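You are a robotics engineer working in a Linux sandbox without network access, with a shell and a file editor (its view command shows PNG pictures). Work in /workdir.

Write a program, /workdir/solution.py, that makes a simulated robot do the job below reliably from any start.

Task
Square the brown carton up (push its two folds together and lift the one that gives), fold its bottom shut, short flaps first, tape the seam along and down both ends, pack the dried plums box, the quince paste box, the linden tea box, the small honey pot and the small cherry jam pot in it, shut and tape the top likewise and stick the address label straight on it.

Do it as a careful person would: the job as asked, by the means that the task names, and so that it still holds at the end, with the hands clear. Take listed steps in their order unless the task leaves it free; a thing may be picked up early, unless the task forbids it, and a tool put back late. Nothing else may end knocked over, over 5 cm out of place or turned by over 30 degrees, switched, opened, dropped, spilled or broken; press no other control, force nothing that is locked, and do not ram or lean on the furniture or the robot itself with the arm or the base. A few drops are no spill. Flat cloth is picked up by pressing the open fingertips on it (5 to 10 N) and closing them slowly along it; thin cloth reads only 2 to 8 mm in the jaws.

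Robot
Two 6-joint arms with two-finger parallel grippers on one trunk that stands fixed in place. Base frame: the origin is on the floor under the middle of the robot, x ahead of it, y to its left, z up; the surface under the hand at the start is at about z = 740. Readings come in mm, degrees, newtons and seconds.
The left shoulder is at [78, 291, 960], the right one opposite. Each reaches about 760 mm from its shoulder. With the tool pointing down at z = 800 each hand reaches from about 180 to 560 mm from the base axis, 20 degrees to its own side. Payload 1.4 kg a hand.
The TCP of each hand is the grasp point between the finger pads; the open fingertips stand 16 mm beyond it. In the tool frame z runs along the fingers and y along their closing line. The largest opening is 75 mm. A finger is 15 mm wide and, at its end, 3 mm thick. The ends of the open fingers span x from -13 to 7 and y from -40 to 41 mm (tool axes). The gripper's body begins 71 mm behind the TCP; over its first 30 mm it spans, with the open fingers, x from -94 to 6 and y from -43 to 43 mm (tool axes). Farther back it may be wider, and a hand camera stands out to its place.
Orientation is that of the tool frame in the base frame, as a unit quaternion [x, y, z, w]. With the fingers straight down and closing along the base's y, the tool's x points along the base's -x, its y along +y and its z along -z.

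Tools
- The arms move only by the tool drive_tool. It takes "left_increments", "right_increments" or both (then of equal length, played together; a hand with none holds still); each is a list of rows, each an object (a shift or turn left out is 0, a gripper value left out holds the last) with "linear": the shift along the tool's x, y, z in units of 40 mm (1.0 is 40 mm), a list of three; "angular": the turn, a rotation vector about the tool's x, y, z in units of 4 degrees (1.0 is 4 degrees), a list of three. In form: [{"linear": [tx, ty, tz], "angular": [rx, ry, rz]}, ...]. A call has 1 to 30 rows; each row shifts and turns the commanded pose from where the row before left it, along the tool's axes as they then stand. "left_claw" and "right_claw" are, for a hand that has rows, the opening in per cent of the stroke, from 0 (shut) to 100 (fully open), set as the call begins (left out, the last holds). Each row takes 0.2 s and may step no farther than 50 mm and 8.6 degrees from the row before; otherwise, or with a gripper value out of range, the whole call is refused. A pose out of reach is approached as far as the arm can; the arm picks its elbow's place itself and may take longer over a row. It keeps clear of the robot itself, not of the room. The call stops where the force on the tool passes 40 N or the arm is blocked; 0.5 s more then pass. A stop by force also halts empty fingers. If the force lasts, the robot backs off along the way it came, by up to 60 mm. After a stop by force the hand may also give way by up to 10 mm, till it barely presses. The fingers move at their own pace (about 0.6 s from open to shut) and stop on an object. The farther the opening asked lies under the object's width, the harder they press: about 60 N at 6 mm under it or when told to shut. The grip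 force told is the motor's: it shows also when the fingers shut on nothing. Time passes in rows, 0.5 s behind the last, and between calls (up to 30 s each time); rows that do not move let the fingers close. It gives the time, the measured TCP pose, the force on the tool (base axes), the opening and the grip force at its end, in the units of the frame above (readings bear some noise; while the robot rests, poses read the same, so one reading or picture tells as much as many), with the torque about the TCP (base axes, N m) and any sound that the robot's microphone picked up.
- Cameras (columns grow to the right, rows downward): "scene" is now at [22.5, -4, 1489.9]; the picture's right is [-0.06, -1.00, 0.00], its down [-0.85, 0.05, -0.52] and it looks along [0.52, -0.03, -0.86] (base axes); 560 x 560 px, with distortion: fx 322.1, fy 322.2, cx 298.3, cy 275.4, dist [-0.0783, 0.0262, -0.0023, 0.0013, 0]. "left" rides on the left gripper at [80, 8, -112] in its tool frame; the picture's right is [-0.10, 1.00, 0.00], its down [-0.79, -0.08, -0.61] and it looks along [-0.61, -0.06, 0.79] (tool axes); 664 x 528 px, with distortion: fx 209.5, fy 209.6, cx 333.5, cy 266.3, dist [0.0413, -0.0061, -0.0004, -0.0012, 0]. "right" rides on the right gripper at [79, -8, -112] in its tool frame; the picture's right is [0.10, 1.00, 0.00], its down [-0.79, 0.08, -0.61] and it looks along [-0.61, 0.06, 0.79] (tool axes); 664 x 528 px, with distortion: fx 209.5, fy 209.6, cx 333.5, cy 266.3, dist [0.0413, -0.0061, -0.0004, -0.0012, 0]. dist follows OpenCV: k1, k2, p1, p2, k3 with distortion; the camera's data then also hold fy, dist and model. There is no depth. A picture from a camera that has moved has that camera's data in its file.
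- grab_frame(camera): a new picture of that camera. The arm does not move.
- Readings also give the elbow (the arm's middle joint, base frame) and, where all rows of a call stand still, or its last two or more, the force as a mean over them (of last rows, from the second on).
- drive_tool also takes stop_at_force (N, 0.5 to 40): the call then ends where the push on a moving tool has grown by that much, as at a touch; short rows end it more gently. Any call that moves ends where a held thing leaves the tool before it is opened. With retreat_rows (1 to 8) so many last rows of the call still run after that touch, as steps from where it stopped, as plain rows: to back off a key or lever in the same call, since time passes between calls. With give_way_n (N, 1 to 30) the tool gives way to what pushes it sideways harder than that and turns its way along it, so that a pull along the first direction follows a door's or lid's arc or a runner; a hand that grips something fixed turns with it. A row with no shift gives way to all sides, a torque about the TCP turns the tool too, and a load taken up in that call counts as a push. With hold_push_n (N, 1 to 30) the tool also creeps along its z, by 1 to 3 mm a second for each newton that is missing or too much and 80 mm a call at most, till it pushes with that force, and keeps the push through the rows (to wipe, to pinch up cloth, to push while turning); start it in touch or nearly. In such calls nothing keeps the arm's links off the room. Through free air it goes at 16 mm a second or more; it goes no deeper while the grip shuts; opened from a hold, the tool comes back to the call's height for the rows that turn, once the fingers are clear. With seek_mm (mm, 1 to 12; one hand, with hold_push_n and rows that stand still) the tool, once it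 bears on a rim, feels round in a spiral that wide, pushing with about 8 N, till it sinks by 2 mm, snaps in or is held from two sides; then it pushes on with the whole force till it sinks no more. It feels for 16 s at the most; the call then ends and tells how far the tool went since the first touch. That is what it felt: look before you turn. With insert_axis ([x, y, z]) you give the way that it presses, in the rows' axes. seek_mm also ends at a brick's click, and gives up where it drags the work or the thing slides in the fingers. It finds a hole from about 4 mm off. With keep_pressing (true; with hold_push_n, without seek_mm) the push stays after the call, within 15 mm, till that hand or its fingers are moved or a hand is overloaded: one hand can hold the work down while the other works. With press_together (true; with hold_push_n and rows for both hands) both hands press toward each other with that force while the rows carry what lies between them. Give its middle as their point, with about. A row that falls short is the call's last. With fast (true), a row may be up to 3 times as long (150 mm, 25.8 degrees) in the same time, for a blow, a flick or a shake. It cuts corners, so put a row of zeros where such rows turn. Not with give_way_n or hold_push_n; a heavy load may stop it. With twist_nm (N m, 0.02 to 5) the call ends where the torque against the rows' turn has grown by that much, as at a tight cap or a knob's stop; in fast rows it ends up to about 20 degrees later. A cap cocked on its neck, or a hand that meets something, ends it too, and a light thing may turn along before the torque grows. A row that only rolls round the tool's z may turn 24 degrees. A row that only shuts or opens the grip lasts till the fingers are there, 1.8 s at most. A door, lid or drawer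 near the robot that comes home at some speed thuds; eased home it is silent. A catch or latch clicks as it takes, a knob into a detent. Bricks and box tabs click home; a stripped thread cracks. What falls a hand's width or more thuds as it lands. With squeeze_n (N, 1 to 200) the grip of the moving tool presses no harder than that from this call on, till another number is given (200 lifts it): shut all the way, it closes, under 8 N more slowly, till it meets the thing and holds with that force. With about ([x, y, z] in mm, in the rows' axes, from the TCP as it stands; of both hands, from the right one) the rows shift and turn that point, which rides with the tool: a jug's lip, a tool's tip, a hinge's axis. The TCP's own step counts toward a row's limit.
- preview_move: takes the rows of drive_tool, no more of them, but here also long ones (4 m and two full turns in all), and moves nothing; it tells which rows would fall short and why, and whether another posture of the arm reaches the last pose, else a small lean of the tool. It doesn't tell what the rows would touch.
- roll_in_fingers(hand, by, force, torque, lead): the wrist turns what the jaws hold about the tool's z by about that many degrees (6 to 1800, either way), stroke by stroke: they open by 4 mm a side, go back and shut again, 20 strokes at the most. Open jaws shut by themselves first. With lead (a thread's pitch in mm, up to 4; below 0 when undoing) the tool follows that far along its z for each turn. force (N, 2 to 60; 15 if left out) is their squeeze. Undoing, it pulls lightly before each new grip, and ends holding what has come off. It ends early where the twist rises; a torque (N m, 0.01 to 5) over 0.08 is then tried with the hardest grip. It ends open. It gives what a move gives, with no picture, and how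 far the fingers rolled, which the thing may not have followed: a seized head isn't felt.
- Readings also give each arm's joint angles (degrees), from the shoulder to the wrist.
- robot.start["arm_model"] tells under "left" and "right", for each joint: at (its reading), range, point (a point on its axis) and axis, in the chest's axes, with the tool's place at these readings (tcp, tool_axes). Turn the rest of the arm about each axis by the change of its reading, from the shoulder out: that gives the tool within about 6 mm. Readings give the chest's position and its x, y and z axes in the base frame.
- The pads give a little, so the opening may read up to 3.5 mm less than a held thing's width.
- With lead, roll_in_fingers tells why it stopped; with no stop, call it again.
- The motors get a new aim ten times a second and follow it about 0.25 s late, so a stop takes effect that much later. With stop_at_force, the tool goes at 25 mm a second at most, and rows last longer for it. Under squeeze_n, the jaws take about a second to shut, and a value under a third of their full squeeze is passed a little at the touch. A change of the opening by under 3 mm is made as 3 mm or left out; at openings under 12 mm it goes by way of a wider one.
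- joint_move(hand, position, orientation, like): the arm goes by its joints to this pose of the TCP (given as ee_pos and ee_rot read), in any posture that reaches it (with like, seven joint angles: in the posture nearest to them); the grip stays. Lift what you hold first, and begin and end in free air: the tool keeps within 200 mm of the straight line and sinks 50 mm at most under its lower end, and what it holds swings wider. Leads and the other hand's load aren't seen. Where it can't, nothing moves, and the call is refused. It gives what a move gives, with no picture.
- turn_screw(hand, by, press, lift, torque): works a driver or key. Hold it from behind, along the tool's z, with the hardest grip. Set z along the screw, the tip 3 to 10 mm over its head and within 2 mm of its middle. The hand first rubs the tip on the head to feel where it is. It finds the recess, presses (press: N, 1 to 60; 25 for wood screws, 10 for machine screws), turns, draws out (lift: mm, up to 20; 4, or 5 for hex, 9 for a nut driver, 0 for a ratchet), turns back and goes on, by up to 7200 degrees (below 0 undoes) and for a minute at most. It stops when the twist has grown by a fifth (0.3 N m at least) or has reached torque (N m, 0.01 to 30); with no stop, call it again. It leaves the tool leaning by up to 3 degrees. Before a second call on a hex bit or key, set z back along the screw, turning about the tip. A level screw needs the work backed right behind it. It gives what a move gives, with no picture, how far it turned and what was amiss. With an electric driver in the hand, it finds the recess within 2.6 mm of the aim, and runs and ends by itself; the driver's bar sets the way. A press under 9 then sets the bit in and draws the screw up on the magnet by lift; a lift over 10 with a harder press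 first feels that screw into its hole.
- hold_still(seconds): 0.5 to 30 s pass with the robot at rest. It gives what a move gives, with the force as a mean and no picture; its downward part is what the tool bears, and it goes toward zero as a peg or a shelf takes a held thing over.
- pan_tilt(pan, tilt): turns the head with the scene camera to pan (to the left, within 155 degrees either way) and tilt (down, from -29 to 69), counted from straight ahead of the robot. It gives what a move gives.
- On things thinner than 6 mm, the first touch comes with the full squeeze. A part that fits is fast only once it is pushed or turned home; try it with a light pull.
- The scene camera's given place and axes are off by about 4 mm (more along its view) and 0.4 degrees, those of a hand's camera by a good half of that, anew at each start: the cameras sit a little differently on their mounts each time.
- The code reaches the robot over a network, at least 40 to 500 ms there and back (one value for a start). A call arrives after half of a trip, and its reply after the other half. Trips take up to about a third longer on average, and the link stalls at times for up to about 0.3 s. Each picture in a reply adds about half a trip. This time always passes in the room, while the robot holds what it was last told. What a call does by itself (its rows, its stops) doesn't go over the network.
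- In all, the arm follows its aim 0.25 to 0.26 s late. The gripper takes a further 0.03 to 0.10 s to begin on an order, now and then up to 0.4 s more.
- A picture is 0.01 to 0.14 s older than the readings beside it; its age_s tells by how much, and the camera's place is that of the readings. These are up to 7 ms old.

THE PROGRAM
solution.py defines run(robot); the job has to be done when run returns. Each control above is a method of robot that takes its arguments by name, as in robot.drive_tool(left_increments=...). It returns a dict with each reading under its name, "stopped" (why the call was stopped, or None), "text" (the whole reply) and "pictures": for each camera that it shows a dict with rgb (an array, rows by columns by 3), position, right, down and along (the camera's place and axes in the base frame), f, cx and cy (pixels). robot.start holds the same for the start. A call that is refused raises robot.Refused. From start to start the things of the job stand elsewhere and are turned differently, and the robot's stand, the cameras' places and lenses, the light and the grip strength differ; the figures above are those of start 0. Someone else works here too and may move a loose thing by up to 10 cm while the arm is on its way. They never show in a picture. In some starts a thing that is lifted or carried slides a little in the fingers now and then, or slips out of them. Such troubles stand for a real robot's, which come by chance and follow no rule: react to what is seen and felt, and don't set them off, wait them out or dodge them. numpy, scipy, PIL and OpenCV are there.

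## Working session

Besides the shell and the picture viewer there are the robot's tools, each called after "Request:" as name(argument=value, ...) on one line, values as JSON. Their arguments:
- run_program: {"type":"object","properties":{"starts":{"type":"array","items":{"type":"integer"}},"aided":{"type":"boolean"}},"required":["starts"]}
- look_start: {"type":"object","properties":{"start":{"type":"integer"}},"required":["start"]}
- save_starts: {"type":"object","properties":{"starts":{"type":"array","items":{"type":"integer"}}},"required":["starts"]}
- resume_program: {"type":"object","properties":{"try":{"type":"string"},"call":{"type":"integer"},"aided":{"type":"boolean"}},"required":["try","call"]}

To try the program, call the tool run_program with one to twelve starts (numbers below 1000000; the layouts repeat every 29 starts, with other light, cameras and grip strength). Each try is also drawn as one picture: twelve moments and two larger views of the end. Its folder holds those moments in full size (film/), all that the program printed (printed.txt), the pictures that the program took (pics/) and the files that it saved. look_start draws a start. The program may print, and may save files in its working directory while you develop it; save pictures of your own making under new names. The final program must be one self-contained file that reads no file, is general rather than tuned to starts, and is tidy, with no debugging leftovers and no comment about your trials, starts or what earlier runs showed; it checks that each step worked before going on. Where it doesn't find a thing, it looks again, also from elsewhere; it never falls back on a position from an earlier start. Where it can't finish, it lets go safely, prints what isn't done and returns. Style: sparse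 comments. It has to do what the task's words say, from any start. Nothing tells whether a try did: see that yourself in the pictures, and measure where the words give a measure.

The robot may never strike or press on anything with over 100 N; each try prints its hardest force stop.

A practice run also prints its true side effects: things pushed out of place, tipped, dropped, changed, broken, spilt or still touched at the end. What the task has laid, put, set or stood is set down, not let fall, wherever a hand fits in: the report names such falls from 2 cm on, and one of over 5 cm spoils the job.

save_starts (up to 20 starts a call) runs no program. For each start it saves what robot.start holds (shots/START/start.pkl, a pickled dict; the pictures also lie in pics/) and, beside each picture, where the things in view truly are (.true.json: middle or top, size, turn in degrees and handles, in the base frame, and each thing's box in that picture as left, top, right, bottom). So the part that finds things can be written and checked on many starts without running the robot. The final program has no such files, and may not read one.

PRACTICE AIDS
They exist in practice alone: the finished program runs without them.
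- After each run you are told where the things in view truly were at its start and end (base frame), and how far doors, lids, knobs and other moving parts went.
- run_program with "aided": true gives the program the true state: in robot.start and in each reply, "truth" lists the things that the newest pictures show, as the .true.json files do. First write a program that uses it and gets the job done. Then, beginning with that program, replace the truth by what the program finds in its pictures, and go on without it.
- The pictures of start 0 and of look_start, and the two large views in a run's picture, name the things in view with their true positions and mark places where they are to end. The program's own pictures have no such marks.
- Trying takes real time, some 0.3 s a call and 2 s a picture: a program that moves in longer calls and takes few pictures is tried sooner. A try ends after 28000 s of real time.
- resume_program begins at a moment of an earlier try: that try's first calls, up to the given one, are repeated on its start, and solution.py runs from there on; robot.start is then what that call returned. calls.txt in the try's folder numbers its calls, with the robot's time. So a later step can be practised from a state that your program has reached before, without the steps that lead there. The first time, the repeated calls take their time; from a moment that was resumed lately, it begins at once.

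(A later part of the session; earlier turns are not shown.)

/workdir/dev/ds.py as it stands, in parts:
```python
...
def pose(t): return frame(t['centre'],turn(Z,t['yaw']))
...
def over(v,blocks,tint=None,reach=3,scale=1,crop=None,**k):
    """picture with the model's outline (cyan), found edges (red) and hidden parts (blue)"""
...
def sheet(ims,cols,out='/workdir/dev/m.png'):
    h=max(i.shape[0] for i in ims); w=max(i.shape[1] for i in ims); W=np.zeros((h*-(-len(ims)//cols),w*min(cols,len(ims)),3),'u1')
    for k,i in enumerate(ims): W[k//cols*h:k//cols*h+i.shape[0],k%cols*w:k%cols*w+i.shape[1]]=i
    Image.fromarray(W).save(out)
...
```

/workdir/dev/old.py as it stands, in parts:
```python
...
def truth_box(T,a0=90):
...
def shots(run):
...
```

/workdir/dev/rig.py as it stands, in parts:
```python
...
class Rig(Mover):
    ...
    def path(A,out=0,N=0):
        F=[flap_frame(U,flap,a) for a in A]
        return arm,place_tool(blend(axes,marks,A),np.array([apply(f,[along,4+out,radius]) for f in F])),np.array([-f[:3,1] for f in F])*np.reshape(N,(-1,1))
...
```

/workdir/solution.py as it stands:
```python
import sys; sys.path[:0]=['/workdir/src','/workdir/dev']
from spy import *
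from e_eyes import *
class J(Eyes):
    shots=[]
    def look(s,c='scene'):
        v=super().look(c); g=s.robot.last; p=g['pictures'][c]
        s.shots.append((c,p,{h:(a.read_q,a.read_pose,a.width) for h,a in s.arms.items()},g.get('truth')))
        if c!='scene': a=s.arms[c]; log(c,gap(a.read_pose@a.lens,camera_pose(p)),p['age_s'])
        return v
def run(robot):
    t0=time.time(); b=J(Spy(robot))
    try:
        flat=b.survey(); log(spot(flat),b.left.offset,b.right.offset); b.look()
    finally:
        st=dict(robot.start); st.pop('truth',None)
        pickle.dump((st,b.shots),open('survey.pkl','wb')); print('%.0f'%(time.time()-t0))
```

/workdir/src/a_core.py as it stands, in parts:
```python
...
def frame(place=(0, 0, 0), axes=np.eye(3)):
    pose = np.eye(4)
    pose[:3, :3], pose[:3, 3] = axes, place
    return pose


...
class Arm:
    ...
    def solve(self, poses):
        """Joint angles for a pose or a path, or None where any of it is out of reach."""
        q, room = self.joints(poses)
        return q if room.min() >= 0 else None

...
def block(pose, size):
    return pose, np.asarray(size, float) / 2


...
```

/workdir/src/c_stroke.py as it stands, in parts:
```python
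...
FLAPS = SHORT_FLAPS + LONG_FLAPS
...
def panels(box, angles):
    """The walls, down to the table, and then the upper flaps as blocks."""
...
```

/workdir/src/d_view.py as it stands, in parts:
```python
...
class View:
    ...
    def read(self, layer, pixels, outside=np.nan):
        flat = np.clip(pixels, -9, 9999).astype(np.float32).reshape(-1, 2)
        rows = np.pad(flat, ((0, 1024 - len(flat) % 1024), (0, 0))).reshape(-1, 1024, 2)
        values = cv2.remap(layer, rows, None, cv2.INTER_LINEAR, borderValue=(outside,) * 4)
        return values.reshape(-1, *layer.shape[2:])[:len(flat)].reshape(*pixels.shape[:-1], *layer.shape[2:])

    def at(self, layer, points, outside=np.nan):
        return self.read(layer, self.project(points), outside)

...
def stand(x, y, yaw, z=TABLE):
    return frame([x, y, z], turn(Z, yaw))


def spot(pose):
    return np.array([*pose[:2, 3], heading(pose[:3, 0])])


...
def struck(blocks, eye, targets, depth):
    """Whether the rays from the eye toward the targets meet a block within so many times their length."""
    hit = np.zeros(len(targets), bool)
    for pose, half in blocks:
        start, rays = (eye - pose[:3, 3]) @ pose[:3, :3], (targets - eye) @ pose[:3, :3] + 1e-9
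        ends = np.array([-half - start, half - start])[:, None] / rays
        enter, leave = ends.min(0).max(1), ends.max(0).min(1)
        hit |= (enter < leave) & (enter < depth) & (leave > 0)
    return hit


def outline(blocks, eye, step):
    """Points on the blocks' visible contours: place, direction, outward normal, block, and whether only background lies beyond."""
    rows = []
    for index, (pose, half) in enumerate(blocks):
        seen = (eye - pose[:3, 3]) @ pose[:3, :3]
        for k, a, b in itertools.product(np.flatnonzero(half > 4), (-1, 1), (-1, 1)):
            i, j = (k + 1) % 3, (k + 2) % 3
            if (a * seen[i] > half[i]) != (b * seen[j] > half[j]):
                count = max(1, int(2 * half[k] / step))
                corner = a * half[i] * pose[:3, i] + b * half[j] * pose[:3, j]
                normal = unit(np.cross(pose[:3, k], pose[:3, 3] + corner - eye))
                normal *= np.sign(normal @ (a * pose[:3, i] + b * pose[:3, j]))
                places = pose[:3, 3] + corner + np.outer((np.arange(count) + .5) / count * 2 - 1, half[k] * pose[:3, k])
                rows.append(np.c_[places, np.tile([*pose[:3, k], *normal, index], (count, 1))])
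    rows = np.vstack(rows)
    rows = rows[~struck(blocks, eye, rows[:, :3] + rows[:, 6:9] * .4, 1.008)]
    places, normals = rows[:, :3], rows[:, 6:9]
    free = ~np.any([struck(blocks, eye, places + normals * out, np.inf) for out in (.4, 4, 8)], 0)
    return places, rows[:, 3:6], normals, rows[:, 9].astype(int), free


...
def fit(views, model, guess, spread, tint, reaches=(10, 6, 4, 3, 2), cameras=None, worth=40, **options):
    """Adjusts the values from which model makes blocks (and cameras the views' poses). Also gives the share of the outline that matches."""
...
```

View /workdir/dev/m.png

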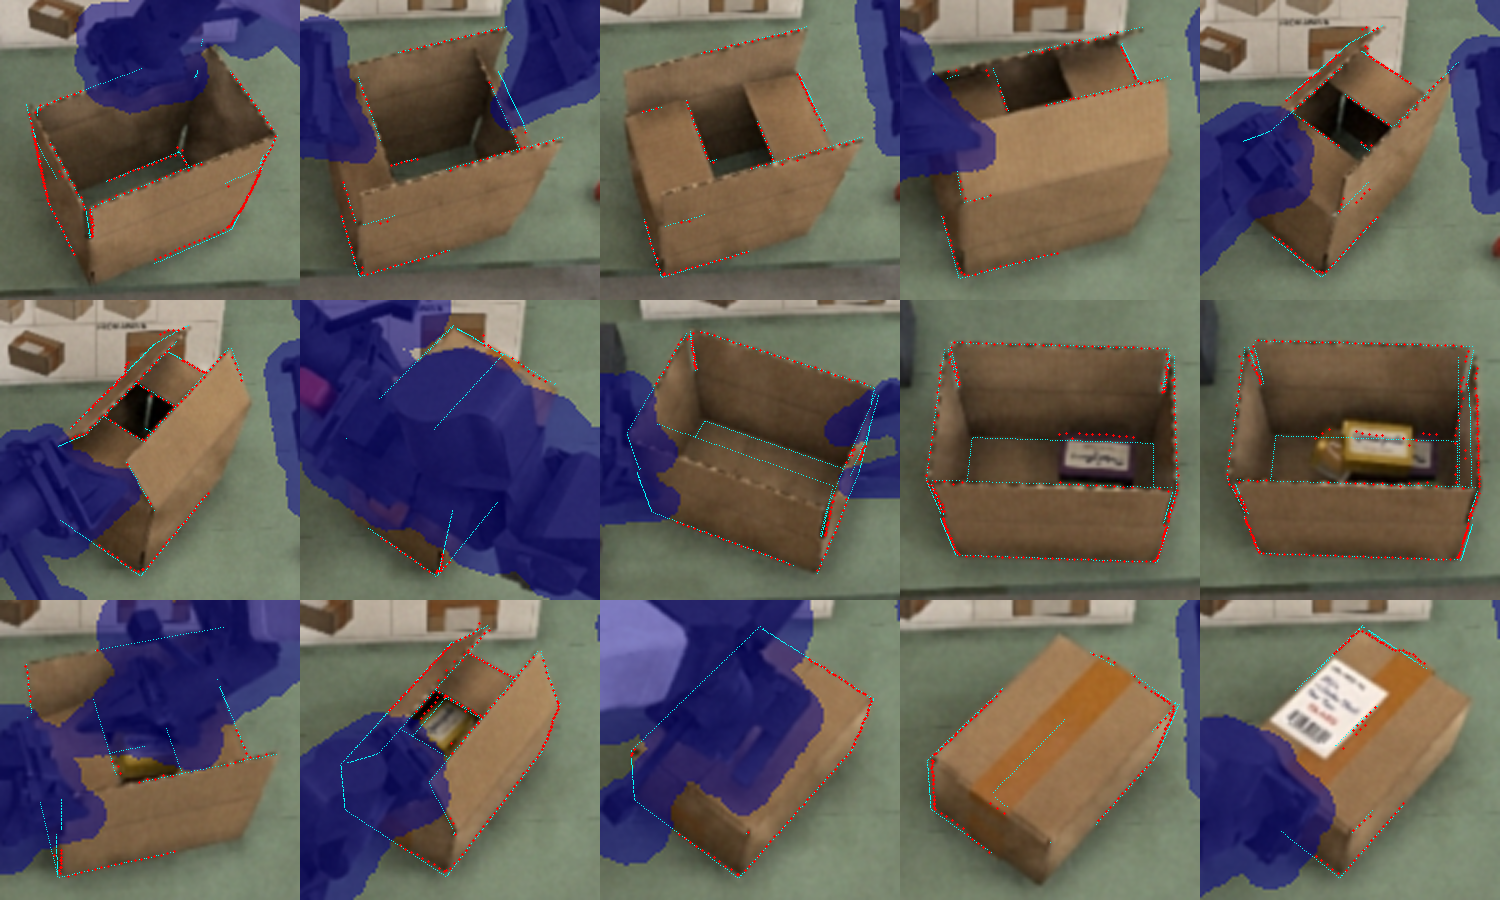

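```bash
cd /workdir && python3 - <<'E'
s=open('src/d_view.py').read()
s=s.replace("""        start, rays = (eye - pose[:3, 3]) @ pose[:3, :3], (targets - eye) @ pose[:3, :3] + 1e-9
""","""        axes = np.linalg.inv(pose[:3, :3]).T
        start, rays = (eye - pose[:3, 3]) @ axes, (targets - eye) @ axes + 1e-9
""")
s=s.replace("seen = (eye - pose[:3, 3]) @ pose[:3, :3]\n","seen = np.linalg.solve(pose[:3, :3], eye - pose[:3, 3])\n")
open('src/d_view.py','w').write(s)
E
cat > /tmp/t11.py <<'E'
import sys; sys.path[:0]=['/workdir/dev']
from old import *
np.set_printoptions(precision=1)
dice=np.random.default_rng(0); ims=[]; E=[]
def model(v,z,shut):
    box=stand(*v[:3],z); box[:3,1]+=box[:3,0]*np.radians(v[3])
    if shut: return [block(box@frame([0,0,(52.3+740-z)/2]),[227,156.5,z+52.3-740])]
    return panels(box,dict(zip(FLAPS,v[4:])))+[block(box@frame([0,0,-49]),[226,156,6])]*int(z<800)
for run in map(int,sys.argv[1:]):
  for k,v,T in shots(run):
    try: B,a,U,an=truth_box(T)
    except Exception: continue
    if U is None or None in an.values() or not(abs(U[2,3]-866)<4 or abs(U[2,3]-792)<4): continue
    tv=np.r_[spot(U),0,[an[f] for f in FLAPS]]; z=866 if U[2,3]>830 else 792.3; t=time.time(); shut=min(tv[4:])>85
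    g=tv+dice.normal(size=8)*[10,10,4,0,6,6,6,6]+[8,0,0,0,0,0,0,0]; x=g
    for inner,reaches in((False,(12,8,5)),(True,(5,3,2))):
        x,s=fit([v],lambda x:model(x,z,shut),x,[20,20,8,1.5,10,10,10,10],'card',reaches,inner=inner,worth=80)
    vis=v.at(v.clear,outline(model(x,z,shut),v.pose[:3,3],8)[0],0).mean(); e=x-tv-[8,1.5,0,0,0,0,0,0]
    if shut: e[4:]=0
    E.append([*e,s,vis])
    if s<.8 or abs(e[:3]).max()>2.5 or abs(e[6:]).max()>5: print(run,k,tv.round(),'err',e.round(),'share %.2f vis %.2f'%(s,vis)); ims.append(over(v,model(x,z,shut),'card',crop=300,inner=True))
E=np.array(E); g=E[:,-1]>.75; print(len(E),g.sum(),E[g].mean(0),E[g].std(0),E[g,-2].min())
sheet(ims[::max(1,-(-len(ims)//10))],5)
E
python3 /tmp/t11.py 35 36 42 56 68 70 71 74
```

```text
35 02 [367. -67. 111.   0.   0.  -0.   1.  12.] err [ 4. -0.  0. -2. -3.  3. -5.  4.] share 0.93 vis 0.92
42 06 [ 437. -102.  103.    0.   86.   86.   40.   36.] err [ 1.  1.  0.  1. -3. -1. -9.  2.] share 0.88 vis 0.75
42 09 [440. -63. 121.   0.  86.  86.  41.  36.] err [-0. -0.  1.  2.  3.  1. -5.  4.] share 0.91 vis 1.00
56 04 [ 470. -108.  132.    0.   84.   88.    1.   40.] err [-1.  1.  1.  2. -0. -1. -3. -0.] share 0.79 vis 0.81
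56 08 [ 469. -110.  139.    0.   86.   86.   41.   38.] err [-1.  1.  1.  1.  0. -1. -3. -0.] share 0.77 vis 0.80
56 10 [ 467. -113.  139.    0.   90.   90.   90.   90.] err [ 4.  2. -0. -0.  0.  0.  0.  0.] share 0.84 vis 0.60
56 11 [ 469. -111.  139.    0.   90.   90.   90.   90.] err [ 2.  6. -3.  1.  0.  0.  0.  0.] share 0.58 vis 0.56
56 12 [ 468. -112.  139.    0.   90.   90.   90.   90.] err [ 2.  6. -3.  1.  0.  0.  0.  0.] share 0.79 vis 0.46
56 13 [ 468. -112.  139.    0.   90.   90.   90.   90.] err [ 1.  1. -0.  2.  0.  0.  0.  0.] share 0.74 vis 0.76
56 14 [ 468. -112.  139.    0.   90.   90.   90.   90.] err [ 2.  1.  0. -0.  0.  0.  0.  0.] share 0.62 vis 0.41
56 15 [ 468. -112.  139.    0.   90.   90.   90.   90.] err [-3.  1.  2.  0.  0.  0.  0.  0.] share 0.67 vis 0.70
68 04 [387.   2.  75.   0.   1.  -0.   1.  -1.] err [ 0. -1.  0.  0. -1.  2. -6.  2.] share 0.92 vis 0.67
70 03 [ 435. -106.  101.    0.   82.   97.   35.   -8.] err [ 0.  0.  0. -0.  1. -4. -5.  1.] share 0.97 vis 0.52
70 04 [ 434. -106.  101.    0.   82.   90.   37.   -1.] err [-0.  2.  0. -2.  2. -3. -6.  2.] share 0.97 vis 0.78
71 02 [ 502. -145.  148.    0.   86.   86.   35.   36.] err [-3.  2.  1. -0. -2. -2. -2.  1.] share 0.92 vis 0.72
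71 05 [ 463. -123.  137.    0.   90.   90.   90.   89.] err [-2.  3.  0.  1.  0.  0.  0.  0.] share 0.90 vis 0.59
71 07 [ 463. -124.  137.    0.   90.   90.   90.   90.] err [-5.  5. -0. -1.  0.  0.  0.  0.] share 0.74 vis 0.66
71 08 [ 463. -124.  137.    0.   90.   90.   90.   90.] err [-5.  5. -0. -1.  0.  0.  0.  0.] share 0.79 vis 0.57
71 09 [ 463. -124.  137.    0.   90.   90.   90.   90.] err [-3.  3.  1. -2.  0.  0.  0.  0.] share 0.79 vis 0.91
71 10 [ 463. -124.  137.    0.   90.   90.   90.   90.] err [-3.  2.  1. -2.  0.  0.  0.  0.] share 0.79 vis 1.00
74 05 [ 464. -125.  137.    0.   90.   90.   90.   90.] err [-4.  4. -0. -1.  0.  0.  0.  0.] share 0.73 vis 0.70
74 11 [ 464. -126.  137.    0.   90.   90.   90.   90.] err [ 1. -1.  0. -0.  0.  0.  0.  0.] share 0.73 vis 0.41
74 13 [ 464. -126.  137.    0.   90.   90.   90.   90.] err [-5.  5. -0. -1.  0.  0.  0.  0.] share 0.70 vis 0.73
85 54 [-0.4  0.1  0.5  0.3 -0.4  0.3 -2.   1.2  0.9  0.9] [1.1 1.2 0.4 1.6 2.2 2.1 1.8 1.2 0.1 0.1] 0.7446808510638298
```

```bash
cd /workdir && cut -c1-170 runs/026_start12/log.txt | head -24; cut -c1-170 runs/025_start12/log.txt | head -14;  cut -c1-200 runs/034_start12/log.txt | head -12; cut -c1-200 runs/035_start12/log.txt; cat runs/066_start12/solution.py | tail -8; cut -c1-200 runs/066_start12/log.txt | head -30
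```

```text
resumed /workdir/runs/021_start12/state.pkl
2   BOX a=92.9 [410.3 -25.  820.1] x [  -6. -100.   -0.] z [100.  -6.   1.] res 3.4 
2 right at [ 400.7 -138.3  885.7] err [ -6.8   6.1 -16.7   1.4   2.4   0.1] F [-0.3  1.7 -1.4] w 0.0
[ 400.7 -138.3  885.7] [ 407.5 -144.5  902.3] [ 404.  -146.4  883.4]
4   BOX a=91.6 [412.5 -24.5 821.1] x [  -5. -100.    0.] z [100.  -5.  -0.] res 3.7 
6   BOX a=135.0 [404.6 -37.5 825. ] x [  -8. -100.   -5.] z [100.  -8.   2.] res 3.5 le_t=4
6 right at [395.9 -76.1 844.8] err [-10.5  -6.1 -11.5  -1.6   2.5   0.4] F [ 1.2  3.  -4.4] w 0.0
9   BOX a=132.7 [405.2 -31.8 819.5] x [  -7. -100.   -0.] z [100.  -7.   2.] res 4.0 
11   BOX a=135.0 [420.2   5.7 819.3] x [  -5. -100.   -0.] z [100.  -5.   2.] res 3.9 ba_t=-2
11 right at [411.9 -33.1 839.1] err [ 4.4  3.1 18.6  2.2 -1.   0.3] F [  3.7   6.3 -14.9] w 0.0
   TEXT ['stops so far: 1, the hardest at 41 N', 'stopped in row 12 (right hand): the force on the tool passed its limit at 41 N (the readings are from after the stop); t
   STOPPED stopped in row 12 (right hand): the force on the tool passed its limit at 41 N (the readings are from after the stop); the commanded pose is now the measured o
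13   BOX a=135.0 [423.2   9.1 819.8] x [  -8. -100.   -1.] z [100.  -8.   2.] res 3.8 ba_t=-2
13 right at [415.8 -28.5 841.5] err [ 0.1 -0.   0.3 -0.  -0.1  0.1] F [0. 0. 0.] w 0.0
   TEXT ['stops so far: 1, the hardest at 41 N']
15   BOX a=116.4 [421.7   8.4 819.7] x [ -10. -100.   -0.] z [100. -10.   1.] res 3.8 
   TEXT ['stops so far: 1, the hardest at 41 N']
17   BOX a=92.6 [422.1   8.7 819.3] x [ -10. -100.   -0.] z [100. -10.   1.] res 3.5 
   TEXT ['stops so far: 1, the hardest at 41 N']
19   BOX a=92.6 [422.1   8.7 819.3] x [ -10. -100.   -0.] z [100. -10.   1.] res 3.5 
   TEXT ['stops so far: 1, the hardest at 41 N']
21   BOX a=92.6 [421.9   9.  819.6] x [  -9. -100.   -0.] z [100.  -9.  -0.] res 3.4 
23   BOX a=92.6 [421.9   9.  819.6] x [  -9. -100.   -0.] z [100.  -9.  -0.] res 3.4 
resumed /workdir/runs/021_start12/state.pkl
3   BOX a=34.9 [412.  -23.7 817.5] x [  -4. -100.   -0.] z [100.  -4.   2.] res 2.6 
5   BOX a=30.5 [411.8 -89.4 817.3] x [  -5. -100.    0.] z [100.  -5.   1.] res 2.5 
7 right grip 36.0 0.0
12   BOX a=18.0 [411.8 -89.3 817.8] x [  -5. -100.   -0.] z [100.  -5.   1.] res 2.5 
12 right at [ 375.7 -174.3  851. ] err [-29.6 -11.5 -39.5  -5.7   7.7   0.6] F [ 0.2  0.8 -1.1] w 36.0
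16   BOX a=18.0 [411.9 -89.5 817.4] x [  -5. -100.   -0.] z [100.  -5.   1.] res 2.5 
18   BOX a=18.0 [411.9 -89.  817.6] x [  -5. -100.   -0.] z [100.  -5.   1.] res 2.3 
18 right at [ 381.5 -130.8  835.1] err [-26.4 -20.3 -34.5  -6.2   6.5   0. ] F [ 0.1  0.6 -0.9] w 36.0
20   BOX a=16.2 [412.1 -88.5 817.8] x [  -5. -100.    0.] z [100.  -5.   1.] res 2.4 
20 right at [389.  -89.4 803.9] err [-21.  -18.7 -23.7  -4.8   4.9  -0.2] F [ 0.2  0.8 -1.4] w 36.0
22   BOX a=2.0 [412.7 -86.9 817.3] x [  -6. -100.    0.] z [100.  -6.   1.] res 2.2 
22 right at [390.4 -74.9 766.7] err [-20.1 -15.3  -5.8  -3.7   4.3   0.1] F [ 2.1  1.7 -9.5] w 36.0
24   BOX a=5.4 [413.7 -86.5 817.6] x [  -6. -100.    0.] z [100.  -6.   1.] res 2.4 
resumed /workdir/runs/033_start12/state.pkl
#0 t=166 BOX a=92.6 [421.9   8.9 818.9] x [  -9. -100.   -0.] z [100.  -9.  -0.] res 0.6 
right grip 74.5
#1 t=191 BOX a=92.6 [422.1   8.9 818.9] x [  -9. -100.   -0.] z [100.  -9.   0.] res 0.6 
   right at [346.1  -2.5 909.8] err [ 0.3  1.4  5.2  0.6 -0.9 -0.1] F [ 1.4  0.4 -1.7] w 2.6
#2 t=194 BOX a=90.4 [426.2  11.3 819.9] x [-13. -99.   0.] z [ 99. -13.  -2.] res 0.6 bb=-19
#3 t=198 BOX a=89.2 [422.2 -88.5 884.1] x [ 15. -99.  -0.] z [ 39.   6. -92.] res 0.5 bb=-6
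   tcp in box [ 23.7 -81.7 -82.3] [-38.6  10.7  91.6] 2.6 60.0
#4 t=200 BOX a=89.2 [422.  -88.5 884. ] x [ 15. -99.  -0.] z [ 40.   6. -92.] res 0.6 bb=-6
   tcp in box [ 23.5 -82.  -82.2] [-38.5  11.1  91.6] 2.6 60.5
#5 t=202 BOX a=89.2 [422.  -88.7 884. ] x [ 15. -99.   0.] z [ 40.   6. -92.] res 0.7 bb=-6
   tcp in box [ 23.5 -81.9 -82.2] [-38.8  11.   91.5] 2.6 60.2
resumed /workdir/runs/034_start12/state.pkl
#0 t=212 BOX a=89.2 [421.9 -89.2 884. ] x [ 15. -99.   0.] z [ 40.   6. -92.] res 0.7 bb=-6
#1 t=217 BOX a=91.5 [323.9 -87.  883. ] x [ 36. -93.  -0.] z [ 33.  13. -94.] res 0.5 bb=-4
20.450631507253053
   right at [441.2 -59.7 949.6] err [ 4.6  3.8  7.2  3.4 -1.5  0.1] F [-1.4 -0.3 -2.1] w 2.6
#2 t=221 BOX a=92.4 [368.1 -69.9 866.1] x [ 36. -93.   0.] z [   0.    0. -100.] res 0.5 bb=12
right grip 29.6
#3 t=223 BOX a=91.6 [353.7 -74.5 866.1] x [ 38. -92.  -0.] z [   0.    0. -100.] res 0.6 
#4 t=226 BOX a=91.6 [353.7 -74.5 866.1] x [ 38. -92.  -0.] z [   0.    0. -100.] res 0.6 
#5 t=233 BOX a=89.6 [349.3 -89.  866.1] x [ 25. -97.   0.] z [   0.   -0. -100.] res 0.5 
import sys; sys.path.insert(0,'/workdir/dev')
from rig import *
def run(robot):
    b=Rig(robot); L,R=b.left,b.right
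    turn_over(b,uframe(b.box()),(420,0,0)); home(b); b.box(); b.wait(.5)
resumed /workdir/runs/064_start12/state.pkl
#0 t=622 BOX a=89.8 [448.7   6.1 866.1] x [ 64. -77.   0.] z [  -0.   -0. -100.] res 0.5 bb=90 fb=90 lb=90 rb=90
left grip 62.6
left 9.389127422125512 [20.  0.  0. 10. 30.]
right grip 61.8
right 9.39095381984282 [ 0.  0.  0. 20. 30.]
#1 t=645 BOX a=89.8 [451.8   5.  866.1] x [ 65. -76.  -0.] z [  -0.    0. -100.] res 0.4 bb=90 fb=90 lb=90 rb=90
    off [ 3.1 -1.2 -0.   0.1  0.   1. ]
   left at [417.3 126.8 866.7] err [-2.2 -2.1 -0.8 -0.1  0.3 -0.2] F [ 1.3 -7.3 -0.7] w 62.6
   right at [ 465.4 -112.7  873.6] err [ 2.4  1.1  3.5  0.4 -1.3  0.1] F [-0.7  8.  -1.9] w 62.3
   TEXT stopped in row 5 (right hand): the held thing left the tool; the commanded pose is now the measured one
#2 t=648 BOX a=89.8 [448.5   5.3 898.6] x [ 66. -75.  -2.] z [  -3.    0. -100.] res 0.6 bb=90 fb=90 lb=90 rb=90
    off [ -0.2  -0.9 -39.4   0.2   1.6   1.6]
   left at [413.9 127.3 899.6] err [-0.3 -0.1  0.1  0.  -0.  -0. ] F [0. 0. 0.] w 62.6
   right at [ 464.1 -114.1  905.5] err [-0.5  0.7 -0.2  0.  -0.   0. ] F [0. 0. 0.] w 62.1
#3 t=652 BOX a=89.8 [436.3   3.4 938.4] x [ 36. -77. -54.] z [-87.  -5. -50.] res 0.6 bb=90 fb=90 lb=90 rb=90
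    off [-2.8 -0.7  0.4  3.1  0.4  0.1]
   left at [414.4 124.  954.4] err [-2.9 -3.4  1.7 -0.4 -0.6 -1. ] F [ 0.3 -3.7 -1.9] w 62.6
   right at [ 453.2 -114.   933.1] err [ 1.5  2.6 -2.2 -0.2 -1.5  0.7] F [-0.1  4.5  1.8] w 62.1
#4 t=656 BOX a=89.8 [428.    2.5 935.5] x [-25. -81. -53.] z [-86.  -7.  51.] res 0.6 fb=90 lb=90 rb=90
    off [-1.6  0.4 -2.5  3.1  1.  -2.4]
   left at [423.2 124.5 955. ] err [ 0.2 -1.5 -1.  -0.  -0.3 -0.1] F [-0.6 -5.1 -0.8] w 62.9
   right at [ 432.8 -116.   929. ] err [-2.7  2.6 -8.3 -0.2  0.5  0.7] F [0.3 4.4 0.9] w 62.1
#5 t=661 BOX a=89.7 [420.4   1.2 941.5] x [-55. -84.  -1.] z [  1.  -2. 100.] res 0.7 fb=90 lb=90 rb=90
    off [ 0.4  1.2  3.5  0.9  0.3 -3.8]
   left at [429.3 123.6 948.9] err [ 2.9 -0.1  3.   0.2 -0.8  0.2] F [-0.6 -7.4 -0.6] w 62.9
   right at [ 423.3 -116.8  945.2] err [-4.1  1.9 -0.6 -0.3  0.2  1.3] F [ 1.   7.5 -0.8] w 62.3
#6 t=666 BOX a=89.7 [423.2   1.5 794.9] x [-55. -83.  -1.] z [  1.  -2. 100.] res 0.6 bb=90 fb=90 lb=90 rb=90
    off [ 3.2  1.5  2.4  1.   0.6 -4.1]
   left at [430.8 123.8 803.3] err [ 4.3  0.1  5.   0.6 -0.7  0.2] F [ 0.8 -8.1 -0.7] w 62.9
```

```bash
cd /workdir && ls -la . src dev && wc -l src/*.py dev/*.py
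```

```text
.:
total 48
drwxr-xr-x  8 agent agent  4096 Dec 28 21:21 .
drwxr-xr-x 22 root  root   4096 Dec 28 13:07 ..
drwxr-xr-x  3 agent agent  4096 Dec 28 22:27 dev
drwxr-xr-x  2 agent agent  4096 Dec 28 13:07 pics
drwxr-xr-x 93 agent agent  4096 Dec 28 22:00 runs
drwxr-xr-x 31 agent agent  4096 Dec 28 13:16 shots
-rw-r--r--  1 agent agent   724 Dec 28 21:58 solution.py
drwxr-xr-x  3 agent agent  4096 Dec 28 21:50 src
drwxr-xr-x  3 agent agent  4096 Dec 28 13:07 start0

dev:
total 3852
drwxr-xr-x 3 agent agent    4096 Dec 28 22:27 .
drwxr-xr-x 8 agent agent    4096 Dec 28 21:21 ..
drwxr-xr-x 2 agent agent    4096 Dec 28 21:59 __pycache__
-rw-r--r-- 1 agent agent    4049 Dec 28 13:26 calfit.py
-rw-r--r-- 1 agent agent     939 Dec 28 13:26 calmodel.py
-rw-r--r-- 1 agent agent    2539 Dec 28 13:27 calmodel2.py
-rw-r--r-- 1 agent agent     783 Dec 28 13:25 cam.py
-rw-r--r-- 1 agent agent    1715 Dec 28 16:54 dry.py
-rw-r--r-- 1 agent agent    3497 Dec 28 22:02 ds.py
-rw-r--r-- 1 agent agent    1594 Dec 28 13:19 kin.py
-rwxr-xr-x 1 agent agent     334 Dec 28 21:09 last.sh
-rw-r--r-- 1 agent agent     203 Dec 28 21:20 lay.py
-rw-r--r-- 1 agent agent    2355 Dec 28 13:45 layouts.py
-rw-r--r-- 1 agent agent    2071 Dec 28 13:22 lib0.py
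-rw-r--r-- 1 agent agent  678412 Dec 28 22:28 m.png
-rw-r--r-- 1 agent agent 2347779 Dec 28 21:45 m2.png
-rw-r--r-- 1 agent agent     971 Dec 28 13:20 mont.py
-rw-r--r-- 1 agent agent    1891 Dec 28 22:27 old.py
-rw-r--r-- 1 agent agent    1159 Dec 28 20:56 ov.py
-rw-r--r-- 1 agent agent     773 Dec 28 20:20 psearch.py
-rw-r--r-- 1 agent agent     329 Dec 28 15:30 q.py
-rw-r--r-- 1 agent agent     337 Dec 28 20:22 q2.py
-rw-r--r-- 1 agent agent   27290 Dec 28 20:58 rig.py
-rw-r--r-- 1 agent agent    8079 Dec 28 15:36 rig0.py
-rw-r--r-- 1 agent agent    1153 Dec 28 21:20 s1.py
-rw-r--r-- 1 agent agent    1048 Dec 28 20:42 s2.py
-rw-r--r-- 1 agent agent     819 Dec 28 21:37 s3.py
-rw-r--r-- 1 agent agent  745309 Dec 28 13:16 sheet.png
-rw-r--r-- 1 agent agent    1304 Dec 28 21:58 spy.py
-rw-r--r-- 1 agent agent    6444 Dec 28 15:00 steps.py
-rw-r--r-- 1 agent agent     606 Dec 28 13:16 summ.py
-rw-r--r-- 1 agent agent     538 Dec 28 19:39 ts2.py
-rw-r--r-- 1 agent agent    1772 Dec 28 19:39 tsearch.py
-rw-r--r-- 1 agent agent     887 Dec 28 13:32 view.py
-rw-r--r-- 1 agent agent     328 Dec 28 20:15 vs2.py
-rw-r--r-- 1 agent agent    2035 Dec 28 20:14 vsearch.py

src:
total 76
drwxr-xr-x 3 agent agent  4096 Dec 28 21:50 .
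drwxr-xr-x 8 agent agent  4096 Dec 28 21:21 ..
drwxr-xr-x 2 agent agent  4096 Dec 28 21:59 __pycache__
-rw-r--r-- 1 agent agent 12703 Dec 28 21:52 a_core.py
-rw-r--r-- 1 agent agent  8101 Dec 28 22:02 b_motion.py
-rw-r--r-- 1 agent agent  6399 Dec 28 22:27 c_stroke.py
-rw-r--r-- 1 agent agent 12667 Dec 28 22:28 d_view.py
-rw-r--r-- 1 agent agent 13095 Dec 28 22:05 e_eyes.py
   290 src/a_core.py
   175 src/b_motion.py
   135 src/c_stroke.py
   224 src/d_view.py
   236 src/e_eyes.py
    71 dev/calfit.py
    17 dev/calmodel.py
    43 dev/calmodel2.py
    11 dev/cam.py
    33 dev/dry.py
    61 dev/ds.py
    37 dev/kin.py
     6 dev/lay.py
    37 dev/layouts.py
    41 dev/lib0.py
    16 dev/mont.py
    28 dev/old.py
    13 dev/ov.py
    18 dev/psearch.py
     7 dev/q.py
     7 dev/q2.py
   381 dev/rig.py
   143 dev/rig0.py
    20 dev/s1.py
    18 dev/s2.py
    17 dev/s3.py
    22 dev/spy.py
    98 dev/steps.py
    12 dev/summ.py
     8 dev/ts2.py
    28 dev/tsearch.py
    16 dev/view.py
     5 dev/vs2.py
    35 dev/vsearch.py
  2309 total
```

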